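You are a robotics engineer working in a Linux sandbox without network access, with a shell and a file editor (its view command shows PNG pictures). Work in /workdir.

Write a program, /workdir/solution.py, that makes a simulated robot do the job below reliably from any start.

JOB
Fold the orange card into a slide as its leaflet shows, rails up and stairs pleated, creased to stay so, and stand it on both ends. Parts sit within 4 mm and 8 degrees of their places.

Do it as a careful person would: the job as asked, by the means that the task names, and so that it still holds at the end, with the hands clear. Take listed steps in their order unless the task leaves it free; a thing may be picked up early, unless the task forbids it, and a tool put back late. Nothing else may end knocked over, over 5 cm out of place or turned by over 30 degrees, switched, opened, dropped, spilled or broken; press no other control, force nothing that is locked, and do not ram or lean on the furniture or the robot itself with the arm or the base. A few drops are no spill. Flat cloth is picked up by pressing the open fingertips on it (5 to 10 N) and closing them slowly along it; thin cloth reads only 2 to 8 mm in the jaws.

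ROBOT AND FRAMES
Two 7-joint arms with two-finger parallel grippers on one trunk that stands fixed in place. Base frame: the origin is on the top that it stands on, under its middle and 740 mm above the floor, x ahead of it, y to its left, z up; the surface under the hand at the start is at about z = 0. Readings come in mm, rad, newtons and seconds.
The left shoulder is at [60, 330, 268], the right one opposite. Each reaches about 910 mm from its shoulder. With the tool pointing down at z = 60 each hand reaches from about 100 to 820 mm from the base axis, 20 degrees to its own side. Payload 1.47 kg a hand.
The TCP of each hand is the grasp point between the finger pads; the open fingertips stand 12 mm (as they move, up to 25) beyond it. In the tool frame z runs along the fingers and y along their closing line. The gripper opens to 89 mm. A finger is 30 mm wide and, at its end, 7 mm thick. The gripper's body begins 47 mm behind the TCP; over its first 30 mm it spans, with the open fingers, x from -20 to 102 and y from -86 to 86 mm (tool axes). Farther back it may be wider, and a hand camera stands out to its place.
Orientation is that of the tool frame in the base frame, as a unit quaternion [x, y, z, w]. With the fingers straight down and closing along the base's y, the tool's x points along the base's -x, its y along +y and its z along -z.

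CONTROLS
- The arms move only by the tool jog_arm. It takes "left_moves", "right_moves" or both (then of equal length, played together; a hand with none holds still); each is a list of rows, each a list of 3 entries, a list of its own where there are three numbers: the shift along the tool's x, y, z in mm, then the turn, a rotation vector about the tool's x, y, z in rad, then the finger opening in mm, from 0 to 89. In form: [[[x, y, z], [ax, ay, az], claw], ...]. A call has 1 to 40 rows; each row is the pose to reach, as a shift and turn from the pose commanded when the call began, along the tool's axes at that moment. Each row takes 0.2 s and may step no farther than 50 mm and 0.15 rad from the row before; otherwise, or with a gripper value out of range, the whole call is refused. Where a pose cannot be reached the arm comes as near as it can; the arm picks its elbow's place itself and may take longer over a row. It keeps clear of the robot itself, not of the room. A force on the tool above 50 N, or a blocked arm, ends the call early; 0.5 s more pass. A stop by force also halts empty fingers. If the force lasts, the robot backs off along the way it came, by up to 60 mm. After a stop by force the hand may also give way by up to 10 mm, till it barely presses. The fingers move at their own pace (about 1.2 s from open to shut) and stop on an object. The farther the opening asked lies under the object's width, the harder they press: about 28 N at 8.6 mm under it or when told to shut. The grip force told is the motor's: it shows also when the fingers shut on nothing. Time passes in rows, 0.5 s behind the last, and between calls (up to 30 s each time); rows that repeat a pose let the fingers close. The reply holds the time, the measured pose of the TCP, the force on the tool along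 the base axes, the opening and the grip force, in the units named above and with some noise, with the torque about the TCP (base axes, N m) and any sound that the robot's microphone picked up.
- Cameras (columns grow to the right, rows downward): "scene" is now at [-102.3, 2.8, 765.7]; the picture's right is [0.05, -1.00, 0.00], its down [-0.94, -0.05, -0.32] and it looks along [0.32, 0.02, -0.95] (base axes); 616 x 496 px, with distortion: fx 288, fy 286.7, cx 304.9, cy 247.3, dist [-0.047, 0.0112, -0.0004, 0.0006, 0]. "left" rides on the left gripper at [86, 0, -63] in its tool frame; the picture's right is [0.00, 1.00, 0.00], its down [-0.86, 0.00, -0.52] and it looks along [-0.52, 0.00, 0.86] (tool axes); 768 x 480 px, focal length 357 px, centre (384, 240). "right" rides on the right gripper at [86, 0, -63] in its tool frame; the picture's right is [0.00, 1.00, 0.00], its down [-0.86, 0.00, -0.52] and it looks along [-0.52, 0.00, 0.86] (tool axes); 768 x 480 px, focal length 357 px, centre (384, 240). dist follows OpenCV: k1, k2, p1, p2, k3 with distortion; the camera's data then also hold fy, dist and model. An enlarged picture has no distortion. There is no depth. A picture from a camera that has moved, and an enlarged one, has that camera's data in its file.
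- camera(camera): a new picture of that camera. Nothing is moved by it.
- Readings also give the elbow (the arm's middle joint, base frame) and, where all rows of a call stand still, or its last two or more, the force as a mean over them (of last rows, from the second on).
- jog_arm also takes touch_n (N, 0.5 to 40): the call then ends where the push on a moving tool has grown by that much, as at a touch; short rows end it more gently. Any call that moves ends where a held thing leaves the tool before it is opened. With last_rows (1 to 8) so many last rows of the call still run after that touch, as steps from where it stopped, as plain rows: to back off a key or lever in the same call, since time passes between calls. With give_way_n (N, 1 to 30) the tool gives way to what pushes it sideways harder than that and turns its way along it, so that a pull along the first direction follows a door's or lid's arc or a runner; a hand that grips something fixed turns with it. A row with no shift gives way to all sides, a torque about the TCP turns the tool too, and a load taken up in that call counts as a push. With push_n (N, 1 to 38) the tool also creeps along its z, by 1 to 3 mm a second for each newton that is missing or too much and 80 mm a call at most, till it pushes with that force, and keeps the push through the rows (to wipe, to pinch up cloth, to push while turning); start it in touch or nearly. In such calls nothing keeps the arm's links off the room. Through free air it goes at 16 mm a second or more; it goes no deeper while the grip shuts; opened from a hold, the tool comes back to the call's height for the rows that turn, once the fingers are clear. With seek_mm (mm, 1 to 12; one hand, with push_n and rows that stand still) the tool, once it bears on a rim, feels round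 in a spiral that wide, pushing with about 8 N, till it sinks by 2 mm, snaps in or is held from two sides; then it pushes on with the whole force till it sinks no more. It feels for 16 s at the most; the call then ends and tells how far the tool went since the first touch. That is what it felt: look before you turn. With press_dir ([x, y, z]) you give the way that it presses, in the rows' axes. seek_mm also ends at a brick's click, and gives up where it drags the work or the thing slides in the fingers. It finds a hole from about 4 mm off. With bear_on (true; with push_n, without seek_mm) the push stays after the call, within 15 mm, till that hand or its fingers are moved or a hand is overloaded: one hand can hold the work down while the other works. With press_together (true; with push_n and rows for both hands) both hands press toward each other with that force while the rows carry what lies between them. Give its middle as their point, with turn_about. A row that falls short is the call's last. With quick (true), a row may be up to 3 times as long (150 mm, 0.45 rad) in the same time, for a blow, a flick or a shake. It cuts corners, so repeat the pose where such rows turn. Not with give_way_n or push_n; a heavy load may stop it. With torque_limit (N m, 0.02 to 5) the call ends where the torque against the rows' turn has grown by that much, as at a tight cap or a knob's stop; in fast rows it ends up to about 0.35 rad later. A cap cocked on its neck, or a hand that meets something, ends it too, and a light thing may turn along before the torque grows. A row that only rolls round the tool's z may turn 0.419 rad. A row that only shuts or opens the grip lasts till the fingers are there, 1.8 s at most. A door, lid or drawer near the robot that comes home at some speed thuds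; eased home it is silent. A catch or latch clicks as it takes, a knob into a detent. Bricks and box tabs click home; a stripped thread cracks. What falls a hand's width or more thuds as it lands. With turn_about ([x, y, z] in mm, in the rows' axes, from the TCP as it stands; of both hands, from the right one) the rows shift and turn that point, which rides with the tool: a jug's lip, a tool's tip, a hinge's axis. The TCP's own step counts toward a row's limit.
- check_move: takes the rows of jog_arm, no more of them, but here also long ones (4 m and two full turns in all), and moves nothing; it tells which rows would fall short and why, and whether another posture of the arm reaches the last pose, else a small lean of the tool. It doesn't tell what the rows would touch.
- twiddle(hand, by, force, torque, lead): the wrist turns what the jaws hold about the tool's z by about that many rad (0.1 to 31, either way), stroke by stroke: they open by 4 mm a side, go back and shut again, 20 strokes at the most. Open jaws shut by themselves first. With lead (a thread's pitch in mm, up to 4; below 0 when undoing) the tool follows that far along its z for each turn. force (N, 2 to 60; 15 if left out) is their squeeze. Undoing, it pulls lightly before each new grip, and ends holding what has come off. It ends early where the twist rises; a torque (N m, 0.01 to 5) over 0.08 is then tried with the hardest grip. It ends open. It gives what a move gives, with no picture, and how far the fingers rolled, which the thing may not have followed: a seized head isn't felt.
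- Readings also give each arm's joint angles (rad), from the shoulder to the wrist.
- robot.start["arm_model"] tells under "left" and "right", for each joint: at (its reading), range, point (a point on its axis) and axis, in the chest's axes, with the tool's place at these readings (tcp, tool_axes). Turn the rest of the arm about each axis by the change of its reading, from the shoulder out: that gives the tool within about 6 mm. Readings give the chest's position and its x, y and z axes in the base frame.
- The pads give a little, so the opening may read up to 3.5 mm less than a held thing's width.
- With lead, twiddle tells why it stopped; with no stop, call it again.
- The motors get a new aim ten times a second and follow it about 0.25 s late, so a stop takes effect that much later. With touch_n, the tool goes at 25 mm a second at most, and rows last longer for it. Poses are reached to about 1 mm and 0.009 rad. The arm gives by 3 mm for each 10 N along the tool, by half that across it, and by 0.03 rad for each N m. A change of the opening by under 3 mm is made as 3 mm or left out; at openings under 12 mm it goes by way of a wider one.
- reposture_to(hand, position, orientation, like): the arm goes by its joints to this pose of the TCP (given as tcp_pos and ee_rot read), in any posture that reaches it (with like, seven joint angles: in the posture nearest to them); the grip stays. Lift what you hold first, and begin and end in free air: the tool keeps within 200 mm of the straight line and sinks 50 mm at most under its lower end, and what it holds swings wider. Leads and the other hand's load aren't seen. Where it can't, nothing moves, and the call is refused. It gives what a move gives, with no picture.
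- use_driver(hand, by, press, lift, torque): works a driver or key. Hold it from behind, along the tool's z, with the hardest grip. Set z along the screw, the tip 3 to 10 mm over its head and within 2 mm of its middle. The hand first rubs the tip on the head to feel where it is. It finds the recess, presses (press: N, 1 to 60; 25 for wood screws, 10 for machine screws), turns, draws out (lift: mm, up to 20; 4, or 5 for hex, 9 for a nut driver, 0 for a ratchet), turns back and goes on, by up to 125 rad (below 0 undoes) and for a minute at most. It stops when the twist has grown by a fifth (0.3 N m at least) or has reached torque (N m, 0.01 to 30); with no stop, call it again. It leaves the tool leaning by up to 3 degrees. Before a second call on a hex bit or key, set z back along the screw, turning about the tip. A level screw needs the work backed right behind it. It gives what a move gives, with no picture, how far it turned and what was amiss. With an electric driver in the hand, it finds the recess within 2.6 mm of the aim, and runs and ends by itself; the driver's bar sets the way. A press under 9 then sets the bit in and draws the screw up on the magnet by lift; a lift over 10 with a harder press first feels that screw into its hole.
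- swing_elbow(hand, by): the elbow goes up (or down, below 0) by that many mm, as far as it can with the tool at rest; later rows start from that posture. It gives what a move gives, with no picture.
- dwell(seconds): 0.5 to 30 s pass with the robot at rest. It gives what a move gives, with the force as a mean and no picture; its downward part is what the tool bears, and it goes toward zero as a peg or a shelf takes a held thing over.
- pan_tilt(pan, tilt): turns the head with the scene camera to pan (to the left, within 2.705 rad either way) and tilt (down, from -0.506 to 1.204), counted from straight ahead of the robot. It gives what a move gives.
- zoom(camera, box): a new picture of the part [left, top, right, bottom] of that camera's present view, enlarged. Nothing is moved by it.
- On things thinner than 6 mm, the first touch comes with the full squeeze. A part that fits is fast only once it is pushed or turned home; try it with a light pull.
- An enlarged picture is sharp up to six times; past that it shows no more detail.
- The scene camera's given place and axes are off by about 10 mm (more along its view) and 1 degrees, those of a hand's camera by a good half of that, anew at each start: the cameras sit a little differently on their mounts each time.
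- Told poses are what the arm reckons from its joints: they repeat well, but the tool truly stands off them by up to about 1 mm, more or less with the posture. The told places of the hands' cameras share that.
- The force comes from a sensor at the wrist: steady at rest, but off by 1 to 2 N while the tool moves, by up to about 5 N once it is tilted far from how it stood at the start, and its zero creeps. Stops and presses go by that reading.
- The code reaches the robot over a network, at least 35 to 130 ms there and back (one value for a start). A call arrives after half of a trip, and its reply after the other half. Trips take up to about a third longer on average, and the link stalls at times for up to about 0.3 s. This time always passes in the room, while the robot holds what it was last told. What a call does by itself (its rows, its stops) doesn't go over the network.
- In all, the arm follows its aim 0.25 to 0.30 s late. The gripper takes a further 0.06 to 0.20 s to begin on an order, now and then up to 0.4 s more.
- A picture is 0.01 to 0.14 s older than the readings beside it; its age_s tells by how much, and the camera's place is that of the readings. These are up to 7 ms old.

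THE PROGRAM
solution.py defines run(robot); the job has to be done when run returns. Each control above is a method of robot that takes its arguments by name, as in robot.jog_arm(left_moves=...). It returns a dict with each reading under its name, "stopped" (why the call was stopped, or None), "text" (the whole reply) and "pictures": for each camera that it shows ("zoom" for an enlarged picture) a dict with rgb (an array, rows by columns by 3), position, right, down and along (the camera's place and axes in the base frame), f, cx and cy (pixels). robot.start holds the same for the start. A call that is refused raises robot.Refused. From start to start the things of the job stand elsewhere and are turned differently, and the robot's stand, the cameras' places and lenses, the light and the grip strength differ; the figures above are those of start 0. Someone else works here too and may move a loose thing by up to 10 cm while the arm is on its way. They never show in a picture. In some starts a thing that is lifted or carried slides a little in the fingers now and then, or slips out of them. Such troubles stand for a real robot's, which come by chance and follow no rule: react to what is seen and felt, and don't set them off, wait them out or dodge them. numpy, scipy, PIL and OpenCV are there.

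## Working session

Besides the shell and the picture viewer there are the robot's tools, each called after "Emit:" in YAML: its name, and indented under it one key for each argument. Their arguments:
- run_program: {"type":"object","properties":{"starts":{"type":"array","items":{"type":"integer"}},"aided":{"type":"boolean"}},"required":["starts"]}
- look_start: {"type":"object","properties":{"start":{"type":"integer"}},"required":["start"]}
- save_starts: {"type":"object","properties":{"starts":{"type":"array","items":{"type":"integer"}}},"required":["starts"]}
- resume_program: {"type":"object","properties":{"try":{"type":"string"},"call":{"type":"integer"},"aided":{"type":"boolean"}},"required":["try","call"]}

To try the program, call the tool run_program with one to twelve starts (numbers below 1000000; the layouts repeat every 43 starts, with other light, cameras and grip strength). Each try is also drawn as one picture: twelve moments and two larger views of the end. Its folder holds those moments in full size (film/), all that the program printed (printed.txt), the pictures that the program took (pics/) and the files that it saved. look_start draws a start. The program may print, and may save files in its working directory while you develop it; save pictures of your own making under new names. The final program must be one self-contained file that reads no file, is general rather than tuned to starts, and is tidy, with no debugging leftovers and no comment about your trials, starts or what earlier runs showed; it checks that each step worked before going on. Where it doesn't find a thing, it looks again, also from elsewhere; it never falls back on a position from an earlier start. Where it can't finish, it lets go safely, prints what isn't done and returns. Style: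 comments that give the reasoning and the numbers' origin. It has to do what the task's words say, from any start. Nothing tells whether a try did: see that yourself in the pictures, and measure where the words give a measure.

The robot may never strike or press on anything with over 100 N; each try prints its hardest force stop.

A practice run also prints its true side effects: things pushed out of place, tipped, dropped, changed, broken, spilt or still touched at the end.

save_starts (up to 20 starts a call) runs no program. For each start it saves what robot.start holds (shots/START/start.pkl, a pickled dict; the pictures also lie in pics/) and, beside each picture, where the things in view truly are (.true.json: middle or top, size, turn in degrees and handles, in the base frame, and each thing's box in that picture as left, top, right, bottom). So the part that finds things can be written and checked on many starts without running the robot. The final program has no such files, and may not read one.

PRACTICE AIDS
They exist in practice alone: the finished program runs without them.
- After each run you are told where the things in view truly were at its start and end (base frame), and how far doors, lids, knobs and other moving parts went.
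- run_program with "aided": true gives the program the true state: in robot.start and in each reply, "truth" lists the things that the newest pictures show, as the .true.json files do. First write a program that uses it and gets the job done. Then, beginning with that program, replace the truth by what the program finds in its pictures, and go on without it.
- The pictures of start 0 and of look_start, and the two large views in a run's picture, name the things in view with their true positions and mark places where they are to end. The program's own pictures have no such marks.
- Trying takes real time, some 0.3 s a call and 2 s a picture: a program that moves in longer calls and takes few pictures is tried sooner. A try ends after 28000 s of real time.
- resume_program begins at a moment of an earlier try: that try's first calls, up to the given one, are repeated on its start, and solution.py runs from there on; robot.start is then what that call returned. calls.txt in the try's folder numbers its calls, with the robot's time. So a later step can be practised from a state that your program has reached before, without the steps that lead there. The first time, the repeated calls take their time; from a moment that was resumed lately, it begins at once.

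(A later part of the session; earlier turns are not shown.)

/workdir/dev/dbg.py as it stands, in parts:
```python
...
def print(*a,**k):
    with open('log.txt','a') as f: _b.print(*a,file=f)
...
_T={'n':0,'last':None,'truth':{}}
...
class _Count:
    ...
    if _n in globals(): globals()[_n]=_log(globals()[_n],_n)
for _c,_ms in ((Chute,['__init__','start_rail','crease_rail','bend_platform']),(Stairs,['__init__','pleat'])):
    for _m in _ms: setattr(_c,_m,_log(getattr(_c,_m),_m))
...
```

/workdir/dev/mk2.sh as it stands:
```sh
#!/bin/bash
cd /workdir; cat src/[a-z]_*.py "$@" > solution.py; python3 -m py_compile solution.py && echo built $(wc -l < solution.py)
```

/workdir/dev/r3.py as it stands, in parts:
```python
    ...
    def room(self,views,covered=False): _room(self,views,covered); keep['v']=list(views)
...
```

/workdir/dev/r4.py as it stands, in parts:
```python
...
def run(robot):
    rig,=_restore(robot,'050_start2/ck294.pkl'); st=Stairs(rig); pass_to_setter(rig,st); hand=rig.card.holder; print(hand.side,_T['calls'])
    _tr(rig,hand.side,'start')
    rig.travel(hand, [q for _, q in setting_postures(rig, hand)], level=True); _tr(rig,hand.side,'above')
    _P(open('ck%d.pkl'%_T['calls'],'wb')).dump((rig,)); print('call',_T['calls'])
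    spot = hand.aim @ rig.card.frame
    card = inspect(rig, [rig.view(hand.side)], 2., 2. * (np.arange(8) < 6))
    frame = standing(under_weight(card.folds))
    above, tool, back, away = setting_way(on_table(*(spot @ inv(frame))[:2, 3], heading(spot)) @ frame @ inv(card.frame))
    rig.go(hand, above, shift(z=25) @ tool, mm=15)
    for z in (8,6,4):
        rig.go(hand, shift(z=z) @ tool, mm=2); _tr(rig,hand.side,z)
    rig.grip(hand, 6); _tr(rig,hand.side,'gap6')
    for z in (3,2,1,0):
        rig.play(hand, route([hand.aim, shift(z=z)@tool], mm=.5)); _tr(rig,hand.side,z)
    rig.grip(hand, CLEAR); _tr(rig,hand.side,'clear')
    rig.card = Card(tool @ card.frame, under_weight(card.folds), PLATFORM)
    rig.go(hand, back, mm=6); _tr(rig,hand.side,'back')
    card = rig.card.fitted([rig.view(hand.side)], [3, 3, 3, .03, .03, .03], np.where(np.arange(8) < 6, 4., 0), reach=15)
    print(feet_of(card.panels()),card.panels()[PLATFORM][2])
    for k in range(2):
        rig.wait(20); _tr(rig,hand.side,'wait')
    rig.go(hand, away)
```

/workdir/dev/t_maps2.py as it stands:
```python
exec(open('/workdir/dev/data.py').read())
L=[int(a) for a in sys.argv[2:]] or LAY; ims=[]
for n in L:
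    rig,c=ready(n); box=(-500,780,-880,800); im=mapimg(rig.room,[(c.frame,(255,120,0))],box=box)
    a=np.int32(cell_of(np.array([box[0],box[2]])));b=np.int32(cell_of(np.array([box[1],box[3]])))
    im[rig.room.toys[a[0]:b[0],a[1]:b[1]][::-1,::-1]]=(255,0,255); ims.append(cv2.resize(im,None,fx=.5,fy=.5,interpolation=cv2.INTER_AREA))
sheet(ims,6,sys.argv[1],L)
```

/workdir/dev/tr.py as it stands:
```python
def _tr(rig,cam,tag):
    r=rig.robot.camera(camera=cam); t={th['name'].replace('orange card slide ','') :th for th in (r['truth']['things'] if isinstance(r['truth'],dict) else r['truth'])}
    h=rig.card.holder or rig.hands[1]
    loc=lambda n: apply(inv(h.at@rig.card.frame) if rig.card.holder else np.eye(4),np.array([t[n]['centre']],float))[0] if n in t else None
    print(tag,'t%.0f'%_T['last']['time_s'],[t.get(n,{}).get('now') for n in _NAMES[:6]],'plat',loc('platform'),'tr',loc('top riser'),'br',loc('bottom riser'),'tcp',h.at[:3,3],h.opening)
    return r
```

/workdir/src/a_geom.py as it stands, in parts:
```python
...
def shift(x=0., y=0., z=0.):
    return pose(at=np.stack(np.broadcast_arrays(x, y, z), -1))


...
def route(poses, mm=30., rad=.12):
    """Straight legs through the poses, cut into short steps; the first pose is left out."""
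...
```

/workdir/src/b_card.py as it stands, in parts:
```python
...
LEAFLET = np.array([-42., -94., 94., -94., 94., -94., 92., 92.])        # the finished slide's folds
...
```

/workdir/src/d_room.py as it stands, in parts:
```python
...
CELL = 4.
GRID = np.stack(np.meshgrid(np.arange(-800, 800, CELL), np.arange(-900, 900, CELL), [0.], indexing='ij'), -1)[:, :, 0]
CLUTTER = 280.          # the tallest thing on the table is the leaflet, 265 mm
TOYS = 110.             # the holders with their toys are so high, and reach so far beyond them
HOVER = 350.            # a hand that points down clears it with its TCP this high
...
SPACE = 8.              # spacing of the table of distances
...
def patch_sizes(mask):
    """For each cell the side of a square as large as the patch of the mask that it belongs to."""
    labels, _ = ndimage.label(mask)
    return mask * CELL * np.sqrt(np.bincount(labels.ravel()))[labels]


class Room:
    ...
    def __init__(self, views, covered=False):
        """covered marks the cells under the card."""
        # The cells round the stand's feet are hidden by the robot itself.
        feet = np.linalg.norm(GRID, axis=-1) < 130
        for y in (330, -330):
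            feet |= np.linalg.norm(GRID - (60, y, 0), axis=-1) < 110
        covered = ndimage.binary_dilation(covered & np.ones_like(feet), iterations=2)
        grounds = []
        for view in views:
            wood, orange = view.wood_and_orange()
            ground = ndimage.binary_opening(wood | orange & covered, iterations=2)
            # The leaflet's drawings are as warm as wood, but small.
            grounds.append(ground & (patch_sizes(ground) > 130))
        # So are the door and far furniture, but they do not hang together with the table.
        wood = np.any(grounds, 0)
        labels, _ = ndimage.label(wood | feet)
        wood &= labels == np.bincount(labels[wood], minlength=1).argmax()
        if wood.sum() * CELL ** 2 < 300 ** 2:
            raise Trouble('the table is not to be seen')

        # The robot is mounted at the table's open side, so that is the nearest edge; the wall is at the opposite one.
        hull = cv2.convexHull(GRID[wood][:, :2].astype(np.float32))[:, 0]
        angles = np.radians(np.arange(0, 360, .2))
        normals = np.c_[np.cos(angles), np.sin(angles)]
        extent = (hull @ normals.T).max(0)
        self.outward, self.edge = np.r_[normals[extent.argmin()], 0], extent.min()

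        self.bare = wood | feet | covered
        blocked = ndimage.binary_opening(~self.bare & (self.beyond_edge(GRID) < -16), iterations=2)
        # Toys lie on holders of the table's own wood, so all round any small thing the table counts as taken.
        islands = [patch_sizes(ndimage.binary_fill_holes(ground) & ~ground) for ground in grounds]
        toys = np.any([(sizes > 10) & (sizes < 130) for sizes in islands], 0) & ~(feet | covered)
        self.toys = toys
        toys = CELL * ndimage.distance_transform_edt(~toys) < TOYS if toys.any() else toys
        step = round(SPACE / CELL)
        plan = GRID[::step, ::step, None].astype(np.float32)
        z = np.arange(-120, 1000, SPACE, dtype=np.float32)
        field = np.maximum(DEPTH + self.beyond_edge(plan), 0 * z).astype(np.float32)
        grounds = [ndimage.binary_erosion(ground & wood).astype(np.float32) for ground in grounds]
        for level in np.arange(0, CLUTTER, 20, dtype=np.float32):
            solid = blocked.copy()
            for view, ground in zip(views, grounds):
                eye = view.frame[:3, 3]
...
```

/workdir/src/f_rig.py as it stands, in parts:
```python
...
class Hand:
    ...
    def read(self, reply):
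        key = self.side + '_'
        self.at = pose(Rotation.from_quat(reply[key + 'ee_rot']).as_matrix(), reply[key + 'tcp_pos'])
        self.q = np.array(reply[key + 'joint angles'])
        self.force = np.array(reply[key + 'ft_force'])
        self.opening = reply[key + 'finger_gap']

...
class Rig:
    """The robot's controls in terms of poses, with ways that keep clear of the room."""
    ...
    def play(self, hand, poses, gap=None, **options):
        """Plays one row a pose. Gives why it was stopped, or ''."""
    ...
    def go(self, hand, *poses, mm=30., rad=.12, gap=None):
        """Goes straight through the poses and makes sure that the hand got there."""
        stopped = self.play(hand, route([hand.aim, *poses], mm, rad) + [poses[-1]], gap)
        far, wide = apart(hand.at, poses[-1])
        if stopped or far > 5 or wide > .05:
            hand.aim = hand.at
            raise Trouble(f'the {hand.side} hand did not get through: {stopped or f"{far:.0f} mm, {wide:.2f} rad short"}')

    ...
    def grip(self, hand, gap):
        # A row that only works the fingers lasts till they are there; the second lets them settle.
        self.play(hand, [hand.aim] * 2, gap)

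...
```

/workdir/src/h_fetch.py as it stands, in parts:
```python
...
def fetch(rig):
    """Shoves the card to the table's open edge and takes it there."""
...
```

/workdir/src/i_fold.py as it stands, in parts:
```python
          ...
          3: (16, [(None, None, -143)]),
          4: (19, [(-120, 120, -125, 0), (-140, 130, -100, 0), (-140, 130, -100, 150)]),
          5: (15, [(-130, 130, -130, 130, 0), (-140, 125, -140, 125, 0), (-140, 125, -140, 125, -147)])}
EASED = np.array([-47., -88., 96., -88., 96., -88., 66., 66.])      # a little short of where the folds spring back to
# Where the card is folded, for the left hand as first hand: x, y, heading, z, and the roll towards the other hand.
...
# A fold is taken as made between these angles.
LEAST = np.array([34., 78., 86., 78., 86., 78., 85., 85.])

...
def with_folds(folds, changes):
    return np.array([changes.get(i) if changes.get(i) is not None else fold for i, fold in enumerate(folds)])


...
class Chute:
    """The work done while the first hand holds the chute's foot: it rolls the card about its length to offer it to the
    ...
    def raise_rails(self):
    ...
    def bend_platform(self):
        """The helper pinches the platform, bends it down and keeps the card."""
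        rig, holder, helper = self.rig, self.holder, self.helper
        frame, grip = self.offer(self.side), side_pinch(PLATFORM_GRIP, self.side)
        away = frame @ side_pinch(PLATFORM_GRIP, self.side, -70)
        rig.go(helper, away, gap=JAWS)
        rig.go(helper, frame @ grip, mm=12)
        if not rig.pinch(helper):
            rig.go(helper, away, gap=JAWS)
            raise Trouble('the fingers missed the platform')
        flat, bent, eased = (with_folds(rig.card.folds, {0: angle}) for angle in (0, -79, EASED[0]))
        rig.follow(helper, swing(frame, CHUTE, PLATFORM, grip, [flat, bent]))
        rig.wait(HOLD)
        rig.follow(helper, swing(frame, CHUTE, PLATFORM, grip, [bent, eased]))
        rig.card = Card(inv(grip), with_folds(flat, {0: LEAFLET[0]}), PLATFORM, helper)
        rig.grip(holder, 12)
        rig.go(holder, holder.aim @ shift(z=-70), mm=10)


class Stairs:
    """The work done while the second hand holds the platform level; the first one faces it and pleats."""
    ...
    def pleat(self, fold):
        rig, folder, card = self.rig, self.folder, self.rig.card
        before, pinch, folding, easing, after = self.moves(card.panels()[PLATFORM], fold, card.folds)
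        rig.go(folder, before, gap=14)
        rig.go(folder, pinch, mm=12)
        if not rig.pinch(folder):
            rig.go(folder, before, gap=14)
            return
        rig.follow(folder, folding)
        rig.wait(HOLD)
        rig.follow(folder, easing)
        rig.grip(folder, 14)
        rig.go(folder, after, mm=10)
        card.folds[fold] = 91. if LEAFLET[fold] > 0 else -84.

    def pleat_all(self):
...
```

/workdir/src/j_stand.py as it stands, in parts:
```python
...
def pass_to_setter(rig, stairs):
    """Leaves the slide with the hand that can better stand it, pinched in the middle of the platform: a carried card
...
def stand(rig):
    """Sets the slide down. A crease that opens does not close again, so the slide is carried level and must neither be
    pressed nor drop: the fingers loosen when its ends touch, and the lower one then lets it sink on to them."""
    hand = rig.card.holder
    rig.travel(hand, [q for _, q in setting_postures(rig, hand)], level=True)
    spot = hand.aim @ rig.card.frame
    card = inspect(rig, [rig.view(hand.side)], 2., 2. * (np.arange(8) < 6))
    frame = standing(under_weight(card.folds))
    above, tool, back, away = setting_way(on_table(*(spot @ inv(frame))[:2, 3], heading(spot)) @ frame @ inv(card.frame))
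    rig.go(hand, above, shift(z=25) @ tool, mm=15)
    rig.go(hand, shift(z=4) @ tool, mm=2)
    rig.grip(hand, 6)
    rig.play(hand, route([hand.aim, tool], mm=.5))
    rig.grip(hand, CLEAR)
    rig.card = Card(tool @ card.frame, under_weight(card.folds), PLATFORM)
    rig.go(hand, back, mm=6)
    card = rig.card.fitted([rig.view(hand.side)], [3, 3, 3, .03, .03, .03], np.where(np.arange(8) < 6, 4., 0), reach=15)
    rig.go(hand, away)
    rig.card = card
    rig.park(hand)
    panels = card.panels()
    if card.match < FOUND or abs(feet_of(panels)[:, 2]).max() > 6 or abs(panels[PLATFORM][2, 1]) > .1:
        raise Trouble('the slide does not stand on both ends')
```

View /tmp/m.png

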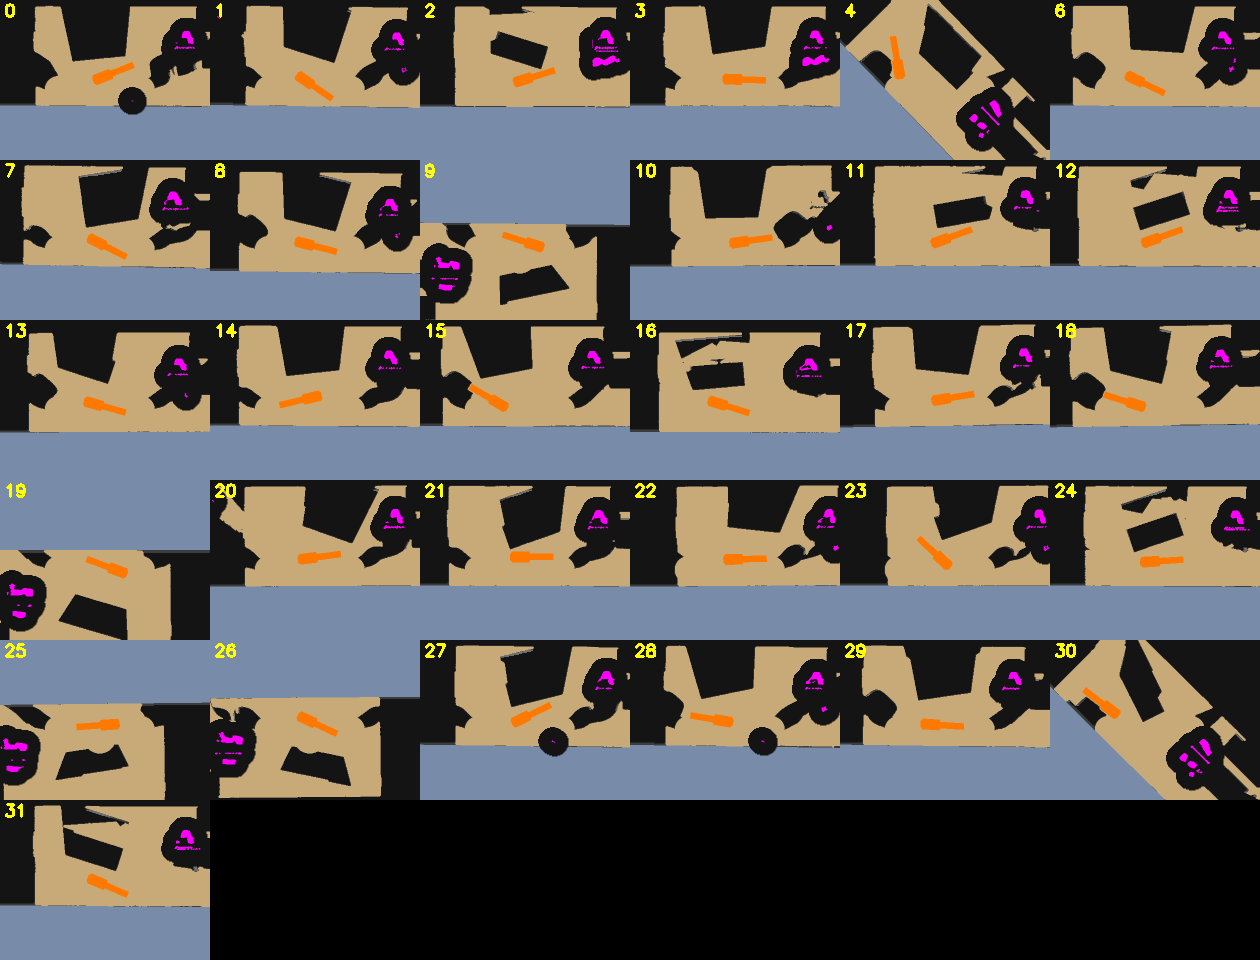

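```bash
cd /workdir && python3 - <<'E'
s=open('src/d_room.py').read()
a=s.index("        # Toys lie on holders"); b=s.index("        step = round(SPACE / CELL)")
s=s[:a]+'''        # Toys lie on holders of the table's own wood, so the table counts as taken all round anything orange.
        self.toys = toys
        toys = cv2.distanceTransform(np.uint8(~toys), cv2.DIST_L2, 0) * CELL < TOYS
'''+s[b:]
s=s.replace("        grounds = []\n","        grounds, toys = [], np.zeros_like(feet)\n")
s=s.replace('''            grounds.append(ground & (patch_sizes(ground) > 130))
''','''            grounds.append(ground & (patch_sizes(ground) > 130))
            spots = ndimage.binary_opening(orange & ~covered, iterations=2)
            toys |= ndimage.binary_propagation(spots & ndimage.binary_dilation(grounds[-1], iterations=2), mask=spots)
''')
open('src/d_room.py','w').write(s)
E
export OMP_NUM_THREADS=1; time python3 dev/t_maps2.py /tmp/m.png
```

```text
real	2m5.061s
user	2m3.949s
sys	0m3.199s
```

View /tmp/m.png

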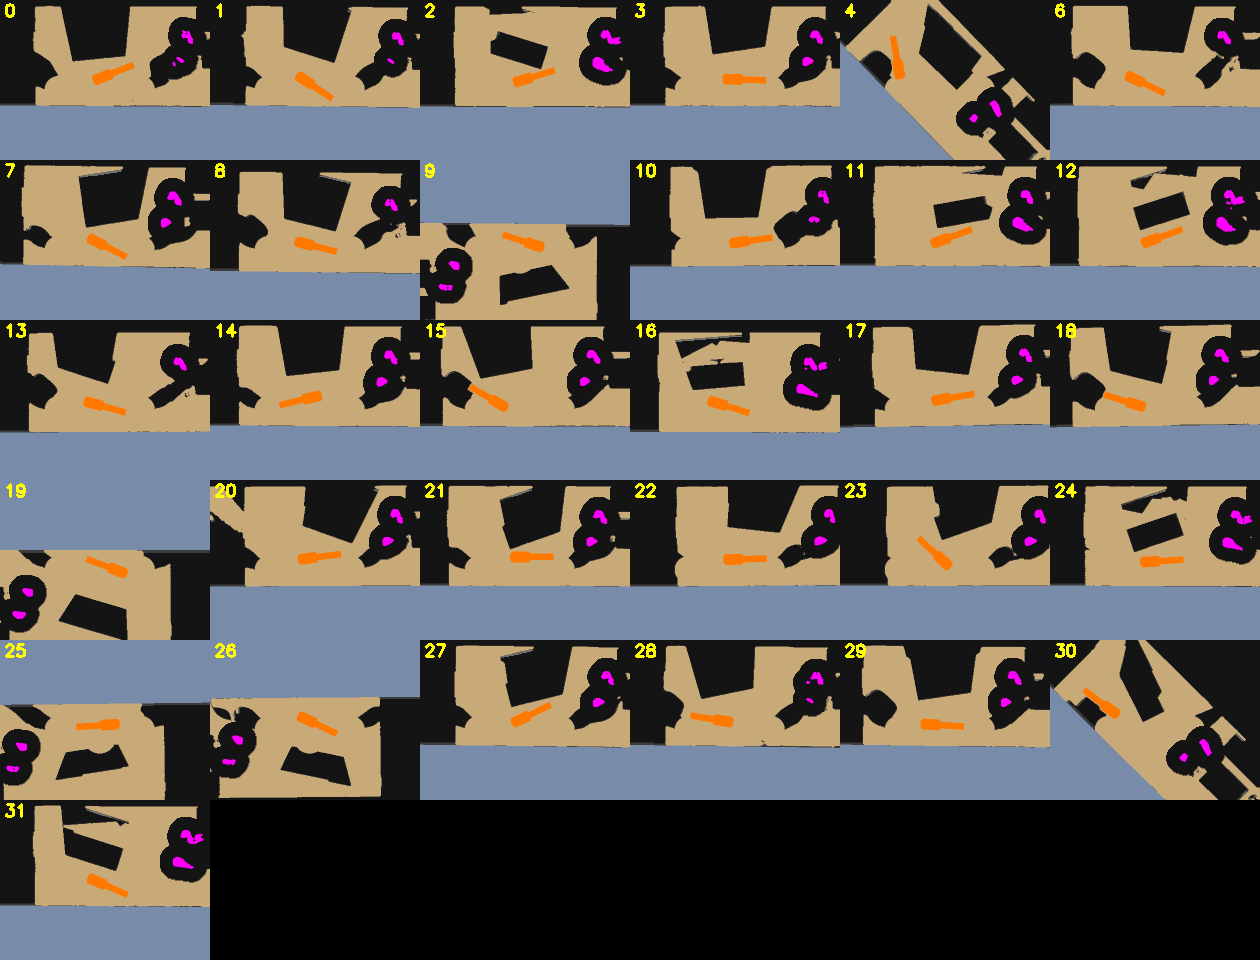

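```bash
cd /workdir && python3 - <<'E'
s=open('src/d_room.py').read()
s=s.replace("        self.toys = toys\n","").replace("TOYS = 110.             # the holders with their toys are so high, and reach so far beyond them","TOYS = 125.             # more than the toys on their holders are high, and than the holders reach beyond them")
open('src/d_room.py','w').write(s)
s=open('dev/r4.py').read()
s=s.replace("st=Stairs(rig);","G=GRID[::2,::2,None]; zz=np.arange(-120,1000,8.); rig.room.field=np.minimum(rig.room.field,np.hypot(np.hypot(np.maximum(0,170-G[...,0]),np.maximum(0,G[...,1]+520)),np.maximum(zz-125,0))).astype(np.float32); st=Stairs(rig);")
open('dev/r4.py','w').write(s)
E
dev/mk2.sh dev/dbg.py dev/tr.py dev/r4.py
```

```text
built 1671
```

Emit:
resume_program:
  try: "050_start2"
  call: 294
  aided: true

```text
start 2: the program ran to its end; ended at 722 s after 57 calls; force stops 0; side effects: none; picture: runs/055_start2/film.png
truly, at the start (base frame, mm): orange card slide middle [139.0, -27.0, 1.0], turned -73.0 degrees; slide leaflet middle [375.0, 1.0, 133.0], turned -107.0 degrees; orange card slide bottom riser middle [212.0, -266.0, 1.0], turned to -0.0 degrees (shut -94.0, open 0.0); orange card slide lower tread middle [204.0, -240.0, 1.0], turned to -0.0 degrees (shut 94.0, open 0.0); orange card slide middle riser middle [196.0, -213.0, 1.0], turned to -0.0 degrees (shut -94.0, open 0.0); orange card slide far rail middle [170.0, -19.0, 1.0], turned to 0.0 degrees (shut 92.0, open 0.0); orange card slide upper tread middle [188.0, -186.0, 1.0], turned to -0.0 degrees (shut 94.0, open 0.0); orange card slide top riser middle [179.0, -159.0, 1.0], turned to -0.0 degrees (shut -94.0, open 0.0); orange card slide platform middle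 [169.0, -125.0, 1.0], turned to -0.0 degrees (shut -42.0, open 0.0); orange card slide near rail middle [108.0, -38.0, 1.0], turned to 0.0 degrees (shut 92.0, open 0.0)
truly, at the end (base frame, mm): orange card slide middle [82.0, -557.0, 44.0], turned -89.0 degrees; orange card slide platform middle [84.0, -646.0, 83.0], turned to -42.3 degrees (shut -42.0, open 0.0); orange card slide top riser middle [85.0, -667.0, 65.0], turned to -81.6 degrees (shut -94.0, open 0.0); orange card slide upper tread middle [85.0, -681.0, 51.0], turned to 89.9 degrees (shut 94.0, open 0.0); orange card slide near rail middle [58.0, -554.0, 51.0], turned to 90.2 degrees (shut 92.0, open 0.0); orange card slide middle riser middle [86.0, -696.0, 37.0], turned to -82.0 degrees (shut -94.0, open 0.0); orange card slide far rail middle [106.0, -552.0, 51.0], turned to 88.7 degrees (shut 92.0, open 0.0); orange card slide lower tread middle [86.0, -712.0, 25.0], turned to 92.0 degrees (shut 94.0, open 0.0); orange card slide bottom riser middle [86.0, -729.0, 14.0], turned to -83.3 degrees (shut -94.0, open 0.0); slide tower middle [275.0, -680.0, 41.0], turned -90.0 degrees; tower staircase middle [275.0, -600.0, 35.0], turned -90.0 degrees; beaded lane line middle [375.0, -675.0, 23.0], turned -90.0 degrees
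truly, parts that move: orange card slide bottom riser turns from -94 (shut) to 0 (open) degrees: -0 at the start, -83.5 to -0 on the way, -83.3 at the end; orange card slide lower tread turns from 94 (shut) to 0 (open) degrees: -0 at the start, -0 to 92.2 on the way, 92 at the end; orange card slide middle riser turns from -94 (shut) to 0 (open) degrees: -0 at the start, -84.5 to -0 on the way, -82 at the end; orange card slide far rail turns from 92 (shut) to 0 (open) degrees: 0 at the start, 0 to 88.8 on the way, 88.7 at the end; orange card slide upper tread turns from 94 (shut) to 0 (open) degrees: -0 at the start, -0 to 90.4 on the way, 89.9 at the end; orange card slide top riser turns from -94 (shut) to 0 (open) degrees: -0 at the start, -86.3 to -0 on the way, -81.6 at the end; orange card slide platform turns from -42 (shut) to 0 (open) degrees: -0 at the start, -46.3 to -0 on the way, -42.3 at the end; orange card slide near rail turns from 92 (shut) to 0 (open) degrees: 0 at the start, 0 to 90.3 on the way, 90.2 at the end
```

```bash
cd /workdir && tail -n +8 $(ls -d runs/* | tail -1)/log.txt | cut -c1-170
```

```text
right 317
start t653 [-46.3, -86.2, 90.3, -84.5, 92.1, -83.5] plat [181.9  -0.8   1.3] tr [204.9  -0.9 -12.7] br [271.   -1.1 -59.6] tcp [ 361.9 -133.4  538.7] 2.1
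above t660 [-46.1, -85.2, 89.9, -84.1, 92.0, -83.4] plat [185.8   0.7   0.5] tr [209.5   1.5 -12.5] br [275.7   1.5 -58.5] tcp [  56.9 -644.1  206.5] 2.1
call 323
 fit4 t660 n1 match 0.94 moved [2.9 2.1 0.1] [0.  0.1 0.1] chute err [ 0.8  1.  -1. ] end err [ 1.   0.9 -1.6]
     folds [-46.5 -84.3  89.2 -83.2  90.7 -82.7  88.2  89.6] true [-46.1, -85.2, 89.9, -84.1, 92.0, -83.4, 88.8, 90.2]
8 t665 [-46.1, -85.1, 89.9, -84.1, 92.0, -83.4] plat [183.4  -1.3   1.1] tr [206.2  -1.7 -13.3] br [272.8  -1.6 -58.8] tcp [  53.5 -641.6   95.7] 2.1
6 t667 [-46.1, -85.1, 89.9, -84.1, 92.0, -83.4] plat [183.5  -1.3   0.6] tr [206.1  -1.7 -12.9] br [272.9  -1.6 -59.4] tcp [  53.5 -641.6   93.3] 2.1
4 t668 [-45.2, -85.1, 89.9, -84.1, 92.0, -83.4] plat [183.5  -1.3   0.6] tr [206.1  -1.7 -12.9] br [272.9  -1.6 -59.4] tcp [  53.5 -641.6   91.3] 2.1
gap6 t669 [-42.3, -82.5, 89.9, -82.5, 92.0, -83.4] plat [185.3  -0.4  -3.2] tr [208.7  -4.8 -17.5] br [277.8 -17.  -58.6] tcp [  53.5 -641.6   91.3] 6.9
3 t670 [-42.3, -82.2, 89.9, -82.4, 92.0, -83.4] plat [185.1  -1.5  -3.2] tr [209.4  -6.  -16.4] br [277.7 -17.1 -58.6] tcp [  53.6 -641.7   90.3] 6.9
2 t672 [-42.3, -82.0, 89.9, -82.2, 92.0, -83.4] plat [186.   -3.4  -2.1] tr [209.5  -6.8 -16.3] br [278.8 -17.  -57.4] tcp [  53.4 -641.5   89.3] 6.9
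1 t673 [-42.3, -81.8, 89.9, -82.1, 92.0, -83.3] plat [185.6  -5.5  -1.8] tr [209.2  -8.  -16.1] br [278.5 -14.2 -56.1] tcp [  53.6 -641.7   88. ] 6.9
0 t674 [-42.3, -81.8, 89.9, -82.1, 92.0, -83.3] plat [185.7  -5.5  -1.7] tr [209.3  -7.  -16. ] br [278.8 -11.2 -56. ] tcp [  53.6 -641.6   86.9] 6.9
clear t676 [-42.3, -81.6, 89.9, -82.0, 92.0, -83.3] plat [185.8  -6.6  -2.6] tr [209.5  -7.1 -16.9] br [279.  -10.3 -56.9] tcp [  53.7 -641.6   86.8] 31.5
back t679 [-42.3, -81.6, 89.9, -82.0, 92.0, -83.3] plat [  84. -646.   83.] tr [  85. -667.   65.] br [  86. -729.   14.] tcp [ -16.3 -645.5   87. ] 31.5
 fit5 t679 n1 match 0.94 moved [ 2.7  1.3 -2.1] [ 0.2  0.5 -1.9] chute err [ 1.1  1.1 -0.9] end err [ 2.2  0.5 -1.6]
     folds [-42.9 -80.6  89.8 -82.   90.9 -83.7  88.2  89.6] true [-42.3, -81.6, 89.9, -82.0, 92.0, -83.3, 88.7, 90.2]
[[  81.  -488.5   -0. ]
 [  88.3 -731.9   -1.2]] [ -0.2  -0.    1.  114.6]
wait t700 [-42.3, -81.6, 89.9, -82.0, 92.0, -83.3] plat [  84. -646.   83.] tr [  85. -667.   65.] br [  86. -729.   14.] tcp [ -16.1 -645.5   87.1] 31.5
wait t720 [-42.3, -81.6, 89.9, -82.0, 92.0, -83.3] plat [  84. -646.   83.] tr [  85. -667.   65.] br [  86. -729.   14.] tcp [ -16.1 -645.5   87.1] 31.5
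```

```bash
cd /workdir && python3 - <<'E'
s=open('src/j_stand.py').read()
s=s.replace('''    rig.go(hand, shift(z=4) @ tool, mm=2)
    rig.grip(hand, 6)
    rig.play(hand, route([hand.aim, tool], mm=.5))
''','''    rig.go(hand, tool, mm=1.5)
    rig.grip(hand, 6)
    rig.play(hand, route([tool, shift(z=-2) @ tool], mm=.5))
''')
open('src/j_stand.py','w').write(s)
s=open('src/i_fold.py').read()
s=s.replace("(-140, 130, -100, 150)","(-140, 130, -100, 149)")
s=s.replace("LEAST = np.array([34., 78., 86., 78., 86., 78., 85., 85.])","LEAST = np.array([36., 78., 81., 78., 81., 78., 84., 84.])")
s=s.replace("EASED = np.array([-47., -88., 96., -88., 96., -88., 66., 66.])","EASED = np.array([-48., -88., 93., -88., 93., -88., 66., 66.])")
s=s.replace("card.folds[fold] = 91. if","card.folds[fold] = 88. if").replace("with_folds(flat, {0: LEAFLET[0]})","with_folds(flat, {0: EASED[0]})")
open('src/i_fold.py','w').write(s)
s=open('dev/dbg.py').read()
s=s.replace("(Stairs,['__init__','pleat'])","(Stairs,['__init__','pleat','hand_over'])")
open('dev/dbg.py','w').write(s)
E
cat > dev/r1.py <<'E'
@_guard
def run(robot):
    _T['ck']=1; rig=Rig(_Count(robot))
    fetch(rig)
    chute=Chute(rig); print([h.q for h in rig.hands],chute.stage[:3,3])
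    chute.raise_rails(); chute.bend_platform()
    st=Stairs(rig); print([h.q for h in rig.hands]); st.pleat_all()
    pass_to_setter(rig,st); stand(rig); print('DONE',_T['last']['time_s'])
E
dev/mk2.sh dev/dbg.py dev/r1.py
```

```text
built 1649
```

Emit:
run_program:
  starts: [4,6,9,14,15,16,24,30]
  aided: true

```text
start 4: the program ran to its end; ended at 214 s after 147 calls; force stops 0; side effects: card slide is still touched; picture: runs/056_start4/film.png
truly, at the start (base frame, mm): orange card slide middle [221.0, 336.0, 1.0], turned 11.0 degrees; slide leaflet middle [274.0, -44.0, 133.0], turned -133.0 degrees; orange card slide middle riser middle [411.0, 373.0, 1.0], turned to -0.0 degrees (shut -94.0, open 0.0); orange card slide upper tread middle [384.0, 367.0, 1.0], turned to -0.0 degrees (shut 94.0, open 0.0); orange card slide lower tread middle [439.0, 378.0, 1.0], turned to -0.0 degrees (shut 94.0, open 0.0); orange card slide top riser middle [356.0, 362.0, 1.0], turned to -0.0 degrees (shut -94.0, open 0.0); orange card slide bottom riser middle [466.0, 383.0, 1.0], turned to -0.0 degrees (shut -94.0, open 0.0); orange card slide platform middle [321.0, 355.0, 1.0], turned to -0.0 degrees (shut -42.0, open 0.0); orange card slide near rail middle [228.0, 305.0, 1.0], turned to 0.0 degrees (shut 92.0, open 0.0)
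truly, at the end (base frame, mm): orange card slide middle [210.0, 572.0, 51.0], turned -23.0 degrees; orange card slide near rail middle [199.0, 541.0, 51.0], turned to 0.0 degrees (shut 92.0, open 0.0); orange card slide far rail middle [223.0, 601.0, 51.0], turned to -0.0 degrees (shut 92.0, open 0.0); orange card slide platform middle [304.0, 533.0, 52.0], turned to -0.2 degrees (shut -42.0, open 0.0); orange card slide top riser middle [338.0, 519.0, 52.0], turned to -0.1 degrees (shut -94.0, open 0.0); orange card slide upper tread middle [364.0, 508.0, 52.0], turned to -0.0 degrees (shut 94.0, open 0.0); orange card slide middle riser middle [389.0, 497.0, 52.0], turned to -0.0 degrees (shut -94.0, open 0.0); orange card slide lower tread middle [415.0, 487.0, 52.0], turned to -0.0 degrees (shut 94.0, open 0.0); orange card slide bottom riser middle [441.0, 476.0, 52.0], turned to 0.0 degrees (shut -94.0, open 0.0); slide leaflet middle [274.0, -44.0, 133.0], turned -133.0 degrees
truly, parts that move: orange card slide middle riser turns from -94 (shut) to 0 (open) degrees: -0 at the start, -0 to -0 on the way, -0 at the end; orange card slide upper tread turns from 94 (shut) to 0 (open) degrees: -0 at the start, -0 to -0 on the way, -0 at the end; orange card slide lower tread turns from 94 (shut) to 0 (open) degrees: -0 at the start, -0 to -0 on the way, -0 at the end; orange card slide top riser turns from -94 (shut) to 0 (open) degrees: -0 at the start, -0.1 to -0 on the way, -0.1 at the end; orange card slide bottom riser turns from -94 (shut) to 0 (open) degrees: -0 at the start, -0 to -0 on the way, 0 at the end; orange card slide platform turns from -42 (shut) to 0 (open) degrees: -0 at the start, -0.2 to -0 on the way, -0.2 at the end; orange card slide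 near rail turns from 92 (shut) to 0 (open) degrees: 0 at the start, 0 to 0 on the way, 0 at the end; orange card slide far rail turns from 92 (shut) to 0 (open) degrees: 0 at the start, 0 to 0 on the way, -0 at the end
FAILED Trouble('the left arm finds no clear way')

start 6: the program ran to its end; ended at 775 s after 382 calls; force stops 0; side effects: none; picture: runs/056_start6/film.png
truly, at the start (base frame, mm): orange card slide middle [146.0, 121.0, 1.0], turned -115.0 degrees; slide leaflet middle [463.0, -61.0, 133.0], turned -93.0 degrees; orange card slide far rail middle [175.0, 106.0, 1.0], turned to 0.0 degrees (shut 92.0, open 0.0); orange card slide near rail middle [116.0, 134.0, 1.0], turned to 0.0 degrees (shut 92.0, open 0.0); orange card slide platform middle [102.0, 28.0, 1.0], turned to -0.0 degrees (shut -42.0, open 0.0); orange card slide top riser middle [86.0, -4.0, 1.0], turned to -0.0 degrees (shut -94.0, open 0.0)
truly, at the end (base frame, mm): orange card slide middle [216.0, 70.0, 25.0], turned -83.0 degrees; orange card slide far rail middle [208.0, 68.0, 49.0], turned to 89.0 degrees (shut 92.0, open 0.0); orange card slide platform middle [244.0, -23.0, 25.0], turned to -43.1 degrees (shut -42.0, open 0.0); orange card slide top riser middle [271.0, -27.0, 25.0], turned to -82.7 degrees (shut -94.0, open 0.0); orange card slide upper tread middle [291.0, -28.0, 25.0], turned to 87.9 degrees (shut 94.0, open 0.0); orange card slide middle riser middle [312.0, -29.0, 24.0], turned to -83.2 degrees (shut -94.0, open 0.0); slide leaflet middle [463.0, -61.0, 133.0], turned -93.0 degrees; orange card slide lower tread middle [332.0, -31.0, 24.0], turned to 88.3 degrees (shut 94.0, open 0.0); orange card slide bottom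 riser middle [353.0, -34.0, 24.0], turned to -83.4 degrees (shut -94.0, open 0.0); water chute middle [438.0, -567.0, 48.0], turned -90.0 degrees; orange card slide near rail middle [208.0, 68.0, 1.0], turned to 88.7 degrees (shut 92.0, open 0.0); beaded lane line middle [375.0, -575.0, 23.0], turned -90.0 degrees; wooden parts holder middle [410.0, -575.0, 44.0], turned -90.0 degrees; slide tower middle [275.0, -580.0, 41.0], turned -90.0 degrees
truly, parts that move: orange card slide far rail turns from 92 (shut) to 0 (open) degrees: 0 at the start, -0.4 to 149.3 on the way, 89 at the end; orange card slide near rail turns from 92 (shut) to 0 (open) degrees: 0 at the start, 0 to 148.1 on the way, 88.7 at the end; orange card slide platform turns from -42 (shut) to 0 (open) degrees: -0 at the start, -79 to 0.1 on the way, -43.1 at the end; orange card slide top riser turns from -94 (shut) to 0 (open) degrees: -0 at the start, -140 to -0 on the way, -82.7 at the end; orange card slide upper tread turns from 94 (shut) to 0 (open) degrees: -0 at the start, -1 to 155.2 on the way, 87.9 at the end; orange card slide middle riser turns from -94 (shut) to 0 (open) degrees: -0 at the start, -140 to 0.9 on the way, -83.2 at the end; orange card slide lower tread turns from 94 (shut) to 0 (open) degrees: -0 at the start, -0.1 to 151.3 on the way, 88.3 at the end; orange card slide bottom riser turns from -94 (shut) to 0 (open) degrees: -0 at the start, -140 to 0.9 on the way, -83.4 at the end
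FAILED Trouble('the left arm was stopped on its way: stopped (left hand): the held thing left the tool; the commanded pose is now the measured one')

start 9: the program ran to its end; ended at 704 s after 342 calls; force stops 0; side effects: none; picture: runs/056_start9/film.png
truly, at the start (base frame, mm): orange card slide middle [100.0, -115.0, 1.0], turned 73.0 degrees; orange card slide lower tread middle [166.0, 97.0, 1.0], turned to -0.0 degrees (shut 94.0, open 0.0); orange card slide middle riser middle [158.0, 70.0, 1.0], turned to -0.0 degrees (shut -94.0, open 0.0); orange card slide bottom riser middle [175.0, 124.0, 1.0], turned to -0.0 degrees (shut -94.0, open 0.0); orange card slide upper tread middle [150.0, 44.0, 1.0], turned to -0.0 degrees (shut 94.0, open 0.0); orange card slide top riser middle [141.0, 17.0, 1.0], turned to -0.0 degrees (shut -94.0, open 0.0); orange card slide platform middle [131.0, -17.0, 1.0], turned to -0.0 degrees (shut -42.0, open 0.0)
truly, at the end (base frame, mm): orange card slide middle [135.0, 69.0, 45.0], turned 83.0 degrees
truly, parts that move: orange card slide lower tread turns from 94 (shut) to 0 (open) degrees: -0 at the start, -0.2 to 150 on the way, 88.7 at the end; orange card slide middle riser turns from -94 (shut) to 0 (open) degrees: -0 at the start, -140 to 1.8 on the way, -82 at the end; orange card slide bottom riser turns from -94 (shut) to 0 (open) degrees: -0 at the start, -140 to 1 on the way, -83.3 at the end; orange card slide upper tread turns from 94 (shut) to 0 (open) degrees: -0 at the start, -1.2 to 154.3 on the way, 89 at the end; orange card slide top riser turns from -94 (shut) to 0 (open) degrees: -0 at the start, -140 to -0 on the way, -81.3 at the end; orange card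 slide platform turns from -42 (shut) to 0 (open) degrees: -0 at the start, -79 to 0.3 on the way, -43.4 at the end; orange card slide near rail turns from 92 (shut) to 0 (open) degrees: 0 at the start, -0.5 to 149.6 on the way, 89.2 at the end; orange card slide far rail turns from 92 (shut) to 0 (open) degrees: 0 at the start, 0 to 151.8 on the way, 90.5 at the end

start 14: the program ran to its end; ended at 673 s after 322 calls; force stops 0; side effects: none; picture: runs/056_start14/film.png
truly, at the start (base frame, mm): orange card slide middle [158.0, -15.0, 1.0], turned 104.0 degrees; slide leaflet middle [446.0, -10.0, 133.0], turned -83.0 degrees; orange card slide near rail middle [189.0, -7.0, 1.0], turned to 0.0 degrees (shut 92.0, open 0.0); orange card slide platform middle [133.0, 84.0, 1.0], turned to -0.0 degrees (shut -42.0, open 0.0); orange card slide top riser middle [125.0, 119.0, 1.0], turned to -0.0 degrees (shut -94.0, open 0.0); orange card slide upper tread middle [118.0, 146.0, 1.0], turned to -0.0 degrees (shut 94.0, open 0.0); orange card slide far rail middle [126.0, -22.0, 1.0], turned to 0.0 degrees (shut 92.0, open 0.0); orange card slide middle riser middle [112.0, 173.0, 1.0], turned to -0.0 degrees (shut -94.0, open 0.0); orange card slide lower tread middle [105.0, 200.0, 1.0], turned to -0.0 degrees (shut 94.0, open 0.0); orange card slide bottom riser middle [98.0, 228.0, 1.0], turned to -0.0 degrees (shut -94.0, open 0.0)
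truly, at the end (base frame, mm): orange card slide middle [25.0, -491.0, 45.0], turned -85.0 degrees; water chute middle [438.0, -617.0, 48.0], turned -90.0 degrees; beaded lane line middle [375.0, -625.0, 23.0], turned -90.0 degrees; wooden parts holder middle [410.0, -625.0, 44.0], turned -90.0 degrees
truly, parts that move: orange card slide near rail turns from 92 (shut) to 0 (open) degrees: 0 at the start, 0 to 147.3 on the way, 87.7 at the end; orange card slide platform turns from -42 (shut) to 0 (open) degrees: -0 at the start, -79 to -0 on the way, -43.6 at the end; orange card slide top riser turns from -94 (shut) to 0 (open) degrees: -0 at the start, -140 to -0 on the way, -81.5 at the end; orange card slide upper tread turns from 94 (shut) to 0 (open) degrees: -0 at the start, -1 to 155.8 on the way, 89.4 at the end; orange card slide far rail turns from 92 (shut) to 0 (open) degrees: 0 at the start, -0.5 to 150.9 on the way, 89.9 at the end; orange card slide middle riser turns from -94 (shut) to 0 (open) degrees: -0 at the start, -140 to 3.7 on the way, -82.1 at the end; orange card slide lower tread turns from 94 (shut) to 0 (open) degrees: -0 at the start, -0.2 to 151.3 on the way, 89.3 at the end; orange card slide bottom riser turns from -94 (shut) to 0 (open) degrees: -0 at the start, -140 to 2.2 on the way, -83.3 at the end

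start 15: the program ran to its end; ended at 83 s after 66 calls; force stops 0; side effects: none; picture: runs/056_start15/film.png
truly, at the start (base frame, mm): orange card slide middle [110.0, 168.0, 1.0], turned 59.0 degrees; slide leaflet middle [441.0, 122.0, 133.0], turned -79.0 degrees; orange card slide middle riser middle [210.0, 335.0, 1.0], turned to -0.0 degrees (shut -94.0, open 0.0); orange card slide upper tread middle [195.0, 311.0, 1.0], turned to -0.0 degrees (shut 94.0, open 0.0); orange card slide top riser middle [181.0, 287.0, 1.0], turned to -0.0 degrees (shut -94.0, open 0.0); orange card slide near rail middle [139.0, 152.0, 1.0], turned to 0.0 degrees (shut 92.0, open 0.0)
truly, at the end (base frame, mm): orange card slide middle [110.0, 168.0, 1.0], turned 59.0 degrees; water chute middle [438.0, -567.0, 48.0], turned -90.0 degrees; beaded lane line middle [375.0, -575.0, 23.0], turned -90.0 degrees; wooden parts holder middle [410.0, -575.0, 44.0], turned -90.0 degrees; slide tower middle [275.0, -580.0, 41.0], turned -90.0 degrees
truly, parts that move: orange card slide middle riser turns from -94 (shut) to 0 (open) degrees: -0 at the start, -0 to -0 on the way, -0 at the end; orange card slide upper tread turns from 94 (shut) to 0 (open) degrees: -0 at the start, -0 to -0 on the way, -0 at the end; orange card slide top riser turns from -94 (shut) to 0 (open) degrees: -0 at the start, -0 to -0 on the way, -0 at the end; orange card slide near rail turns from 92 (shut) to 0 (open) degrees: 0 at the start, 0 to 0 on the way, 0 at the end; orange card slide lower tread turns from 94 (shut) to 0 (open) degrees: -0 at the start, -0 to -0 on the way, -0 at the end; orange card slide bottom riser turns from -94 (shut) to 0 (open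) degrees: -0 at the start, -0 to -0 on the way, -0 at the end; orange card slide platform turns from -42 (shut) to 0 (open) degrees: -0 at the start, -0 to -0 on the way, -0 at the end; orange card slide far rail turns from 92 (shut) to 0 (open) degrees: 0 at the start, 0 to 0 on the way, 0 at the end
FAILED Trouble('there is no way to shove the card to the edge')

start 16: the program ran to its end; ended at 833 s after 394 calls; force stops 0; side effects: none; picture: runs/056_start16/film.png
truly, at the start (base frame, mm): orange card slide middle [113.0, 97.0, 1.0], turned -108.0 degrees; water chute middle [388.0, -617.0, 48.0], turned -90.0 degrees; wooden parts holder middle [360.0, -625.0, 44.0], turned -90.0 degrees; beaded lane line middle [325.0, -625.0, 23.0], turned -90.0 degrees; slide leaflet middle [328.0, 96.0, 133.0], turned -85.0 degrees; tower staircase middle [225.0, -550.0, 35.0], turned -90.0 degrees
truly, at the end (base frame, mm): orange card slide middle [474.0, -364.0, 45.0], turned 81.0 degrees; water chute middle [388.0, -617.0, 48.0], turned -90.0 degrees; orange card slide near rail middle [497.0, -372.0, 53.0], turned to 88.3 degrees (shut 92.0, open 0.0); orange card slide far rail middle [450.0, -364.0, 53.0], turned to 93.4 degrees (shut 92.0, open 0.0); orange card slide platform middle [488.0, -277.0, 86.0], turned to -43.6 degrees (shut -42.0, open 0.0); wooden parts holder middle [360.0, -625.0, 44.0], turned -90.0 degrees; beaded lane line middle [325.0, -625.0, 23.0], turned -90.0 degrees
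truly, parts that move: orange card slide far rail turns from 92 (shut) to 0 (open) degrees: 0 at the start, -0.3 to 156.4 on the way, 93.4 at the end; orange card slide near rail turns from 92 (shut) to 0 (open) degrees: 0 at the start, 0 to 148.2 on the way, 88.3 at the end; orange card slide platform turns from -42 (shut) to 0 (open) degrees: -0 at the start, -79.1 to 0.1 on the way, -43.6 at the end; orange card slide top riser turns from -94 (shut) to 0 (open) degrees: -0 at the start, -139.8 to -0 on the way, -81.3 at the end; orange card slide upper tread turns from 94 (shut) to 0 (open) degrees: -0 at the start, -1.1 to 155.8 on the way, 89.2 at the end; orange card slide middle riser turns from -94 (shut) to 0 (open) degrees: -0 at the start, -140 to 1.8 on the way, -82.1 at the end; orange card slide lower tread turns from 94 (shut) to 0 (open) degrees: -0 at the start, -0.2 to 151.4 on the way, 89.1 at the end; orange card slide bottom riser turns from -94 (shut) to 0 (open) degrees: -0 at the start, -140 to 0.3 on the way, -83.3 at the end

start 24: the program ran to its end; ended at 791 s after 507 calls; force stops 0; side effects: none; picture: runs/056_start24/film.png
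truly, at the start (base frame, mm): orange card slide middle [125.0, -4.0, 1.0], turned -87.0 degrees; slide leaflet middle [357.0, -43.0, 133.0], turned -71.0 degrees; orange card slide far rail middle [157.0, -3.0, 1.0], turned to 0.0 degrees (shut 92.0, open 0.0); orange card slide top riser middle [133.0, -142.0, 1.0], turned to -0.0 degrees (shut -94.0, open 0.0); orange card slide upper tread middle [135.0, -170.0, 1.0], turned to -0.0 degrees (shut 94.0, open 0.0); orange card slide platform middle [131.0, -106.0, 1.0], turned to -0.0 degrees (shut -42.0, open 0.0); orange card slide middle riser middle [136.0, -198.0, 1.0], turned to -0.0 degrees (shut -94.0, open 0.0); orange card slide lower tread middle [138.0, -226.0, 1.0], turned to -0.0 degrees (shut 94.0, open 0.0); orange card slide bottom riser middle [140.0, -254.0, 1.0], turned to -0.0 degrees (shut -94.0, open 0.0); orange card slide near rail middle [92.0, -7.0, 1.0], turned to 0.0 degrees (shut 92.0, open 0.0)
truly, at the end (base frame, mm): orange card slide middle [77.0, 149.0, 1.0], turned -92.0 degrees; water chute middle [438.0, -667.0, 48.0], turned -90.0 degrees; beaded lane line middle [375.0, -675.0, 23.0], turned -90.0 degrees; wooden parts holder middle [410.0, -675.0, 44.0], turned -90.0 degrees
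truly, parts that move: orange card slide far rail turns from 92 (shut) to 0 (open) degrees: 0 at the start, 0 to 0 on the way, 0 at the end; orange card slide top riser turns from -94 (shut) to 0 (open) degrees: -0 at the start, -0 to -0 on the way, 0 at the end; orange card slide upper tread turns from 94 (shut) to 0 (open) degrees: -0 at the start, -0.1 to -0 on the way, -0 at the end; orange card slide platform turns from -42 (shut) to 0 (open) degrees: -0 at the start, -0 to -0 on the way, -0 at the end; orange card slide middle riser turns from -94 (shut) to 0 (open) degrees: -0 at the start, -0 to -0 on the way, -0 at the end; orange card slide lower tread turns from 94 (shut) to 0 (open) degrees: -0 at the start, -0 to 0.4 on the way, 0 at the end; orange card slide bottom riser turns from -94 (shut) to 0 (open) degrees: -0 at the start, -0 to -0 on the way, 0 at the end; orange card slide near rail turns from 92 (shut) to 0 (open) degrees: 0 at the start, -0.1 to 0 on the way, -0.1 at the end
FAILED Trouble('the card does not get to the edge')

start 30: the program ran to its end; ended at 64 s after 43 calls; force stops 0; side effects: none; picture: runs/056_start30/film.png
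truly, at the start (base frame, mm): orange card slide middle [222.0, 311.0, 1.0], turned 52.0 degrees; slide leaflet middle [351.0, 59.0, 133.0], turned -154.0 degrees; orange card slide middle riser middle [341.0, 465.0, 1.0], turned to -0.0 degrees (shut -94.0, open 0.0); orange card slide lower tread middle [358.0, 487.0, 1.0], turned to -0.0 degrees (shut 94.0, open 0.0); orange card slide upper tread middle [324.0, 443.0, 1.0], turned to -0.0 degrees (shut 94.0, open 0.0); orange card slide bottom riser middle [375.0, 509.0, 1.0], turned to -0.0 degrees (shut -94.0, open 0.0); orange card slide top riser middle [306.0, 421.0, 1.0], turned to -0.0 degrees (shut -94.0, open 0.0); orange card slide platform middle [284.0, 392.0, 1.0], turned to -0.0 degrees (shut -42.0, open 0.0); orange card slide far rail middle [197.0, 332.0, 1.0], turned to 0.0 degrees (shut 92.0, open 0.0); orange card slide near rail middle [248.0, 292.0, 1.0], turned to 0.0 degrees (shut 92.0, open 0.0)
truly, at the end (base frame, mm): orange card slide middle [222.0, 311.0, 1.0], turned 52.0 degrees; slide leaflet middle [351.0, 59.0, 133.0], turned -154.0 degrees; orange card slide bottom riser middle [375.0, 509.0, 1.0], turned to -0.0 degrees (shut -94.0, open 0.0); orange card slide lower tread middle [358.0, 487.0, 1.0], turned to -0.0 degrees (shut 94.0, open 0.0); orange card slide middle riser middle [341.0, 465.0, 1.0], turned to -0.0 degrees (shut -94.0, open 0.0); orange card slide upper tread middle [324.0, 443.0, 1.0], turned to -0.0 degrees (shut 94.0, open 0.0); orange card slide top riser middle [306.0, 421.0, 1.0], turned to -0.0 degrees (shut -94.0, open 0.0); orange card slide platform middle [284.0, 392.0, 1.0], turned to -0.0 degrees (shut -42.0, open 0.0)
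truly, parts that move: orange card slide middle riser turns from -94 (shut) to 0 (open) degrees: -0 at the start, -0 to -0 on the way, -0 at the end; orange card slide lower tread turns from 94 (shut) to 0 (open) degrees: -0 at the start, -0 to -0 on the way, -0 at the end; orange card slide upper tread turns from 94 (shut) to 0 (open) degrees: -0 at the start, -0 to -0 on the way, -0 at the end; orange card slide bottom riser turns from -94 (shut) to 0 (open) degrees: -0 at the start, -0 to -0 on the way, -0 at the end; orange card slide top riser turns from -94 (shut) to 0 (open) degrees: -0 at the start, -0 to -0 on the way, -0 at the end; orange card slide platform turns from -42 (shut) to 0 (open) degrees: -0 at the start, -0 to -0 on the way, -0 at the end; orange card slide far rail turns from 92 (shut) to 0 (open) degrees: 0 at the start, 0 to 0 on the way, 0 at the end; orange card slide near rail turns from 92 (shut) to 0 (open) degrees: 0 at the start, 0 to 0 on the way, 0 at the end
FAILED Trouble('the left arm finds no clear way')
```

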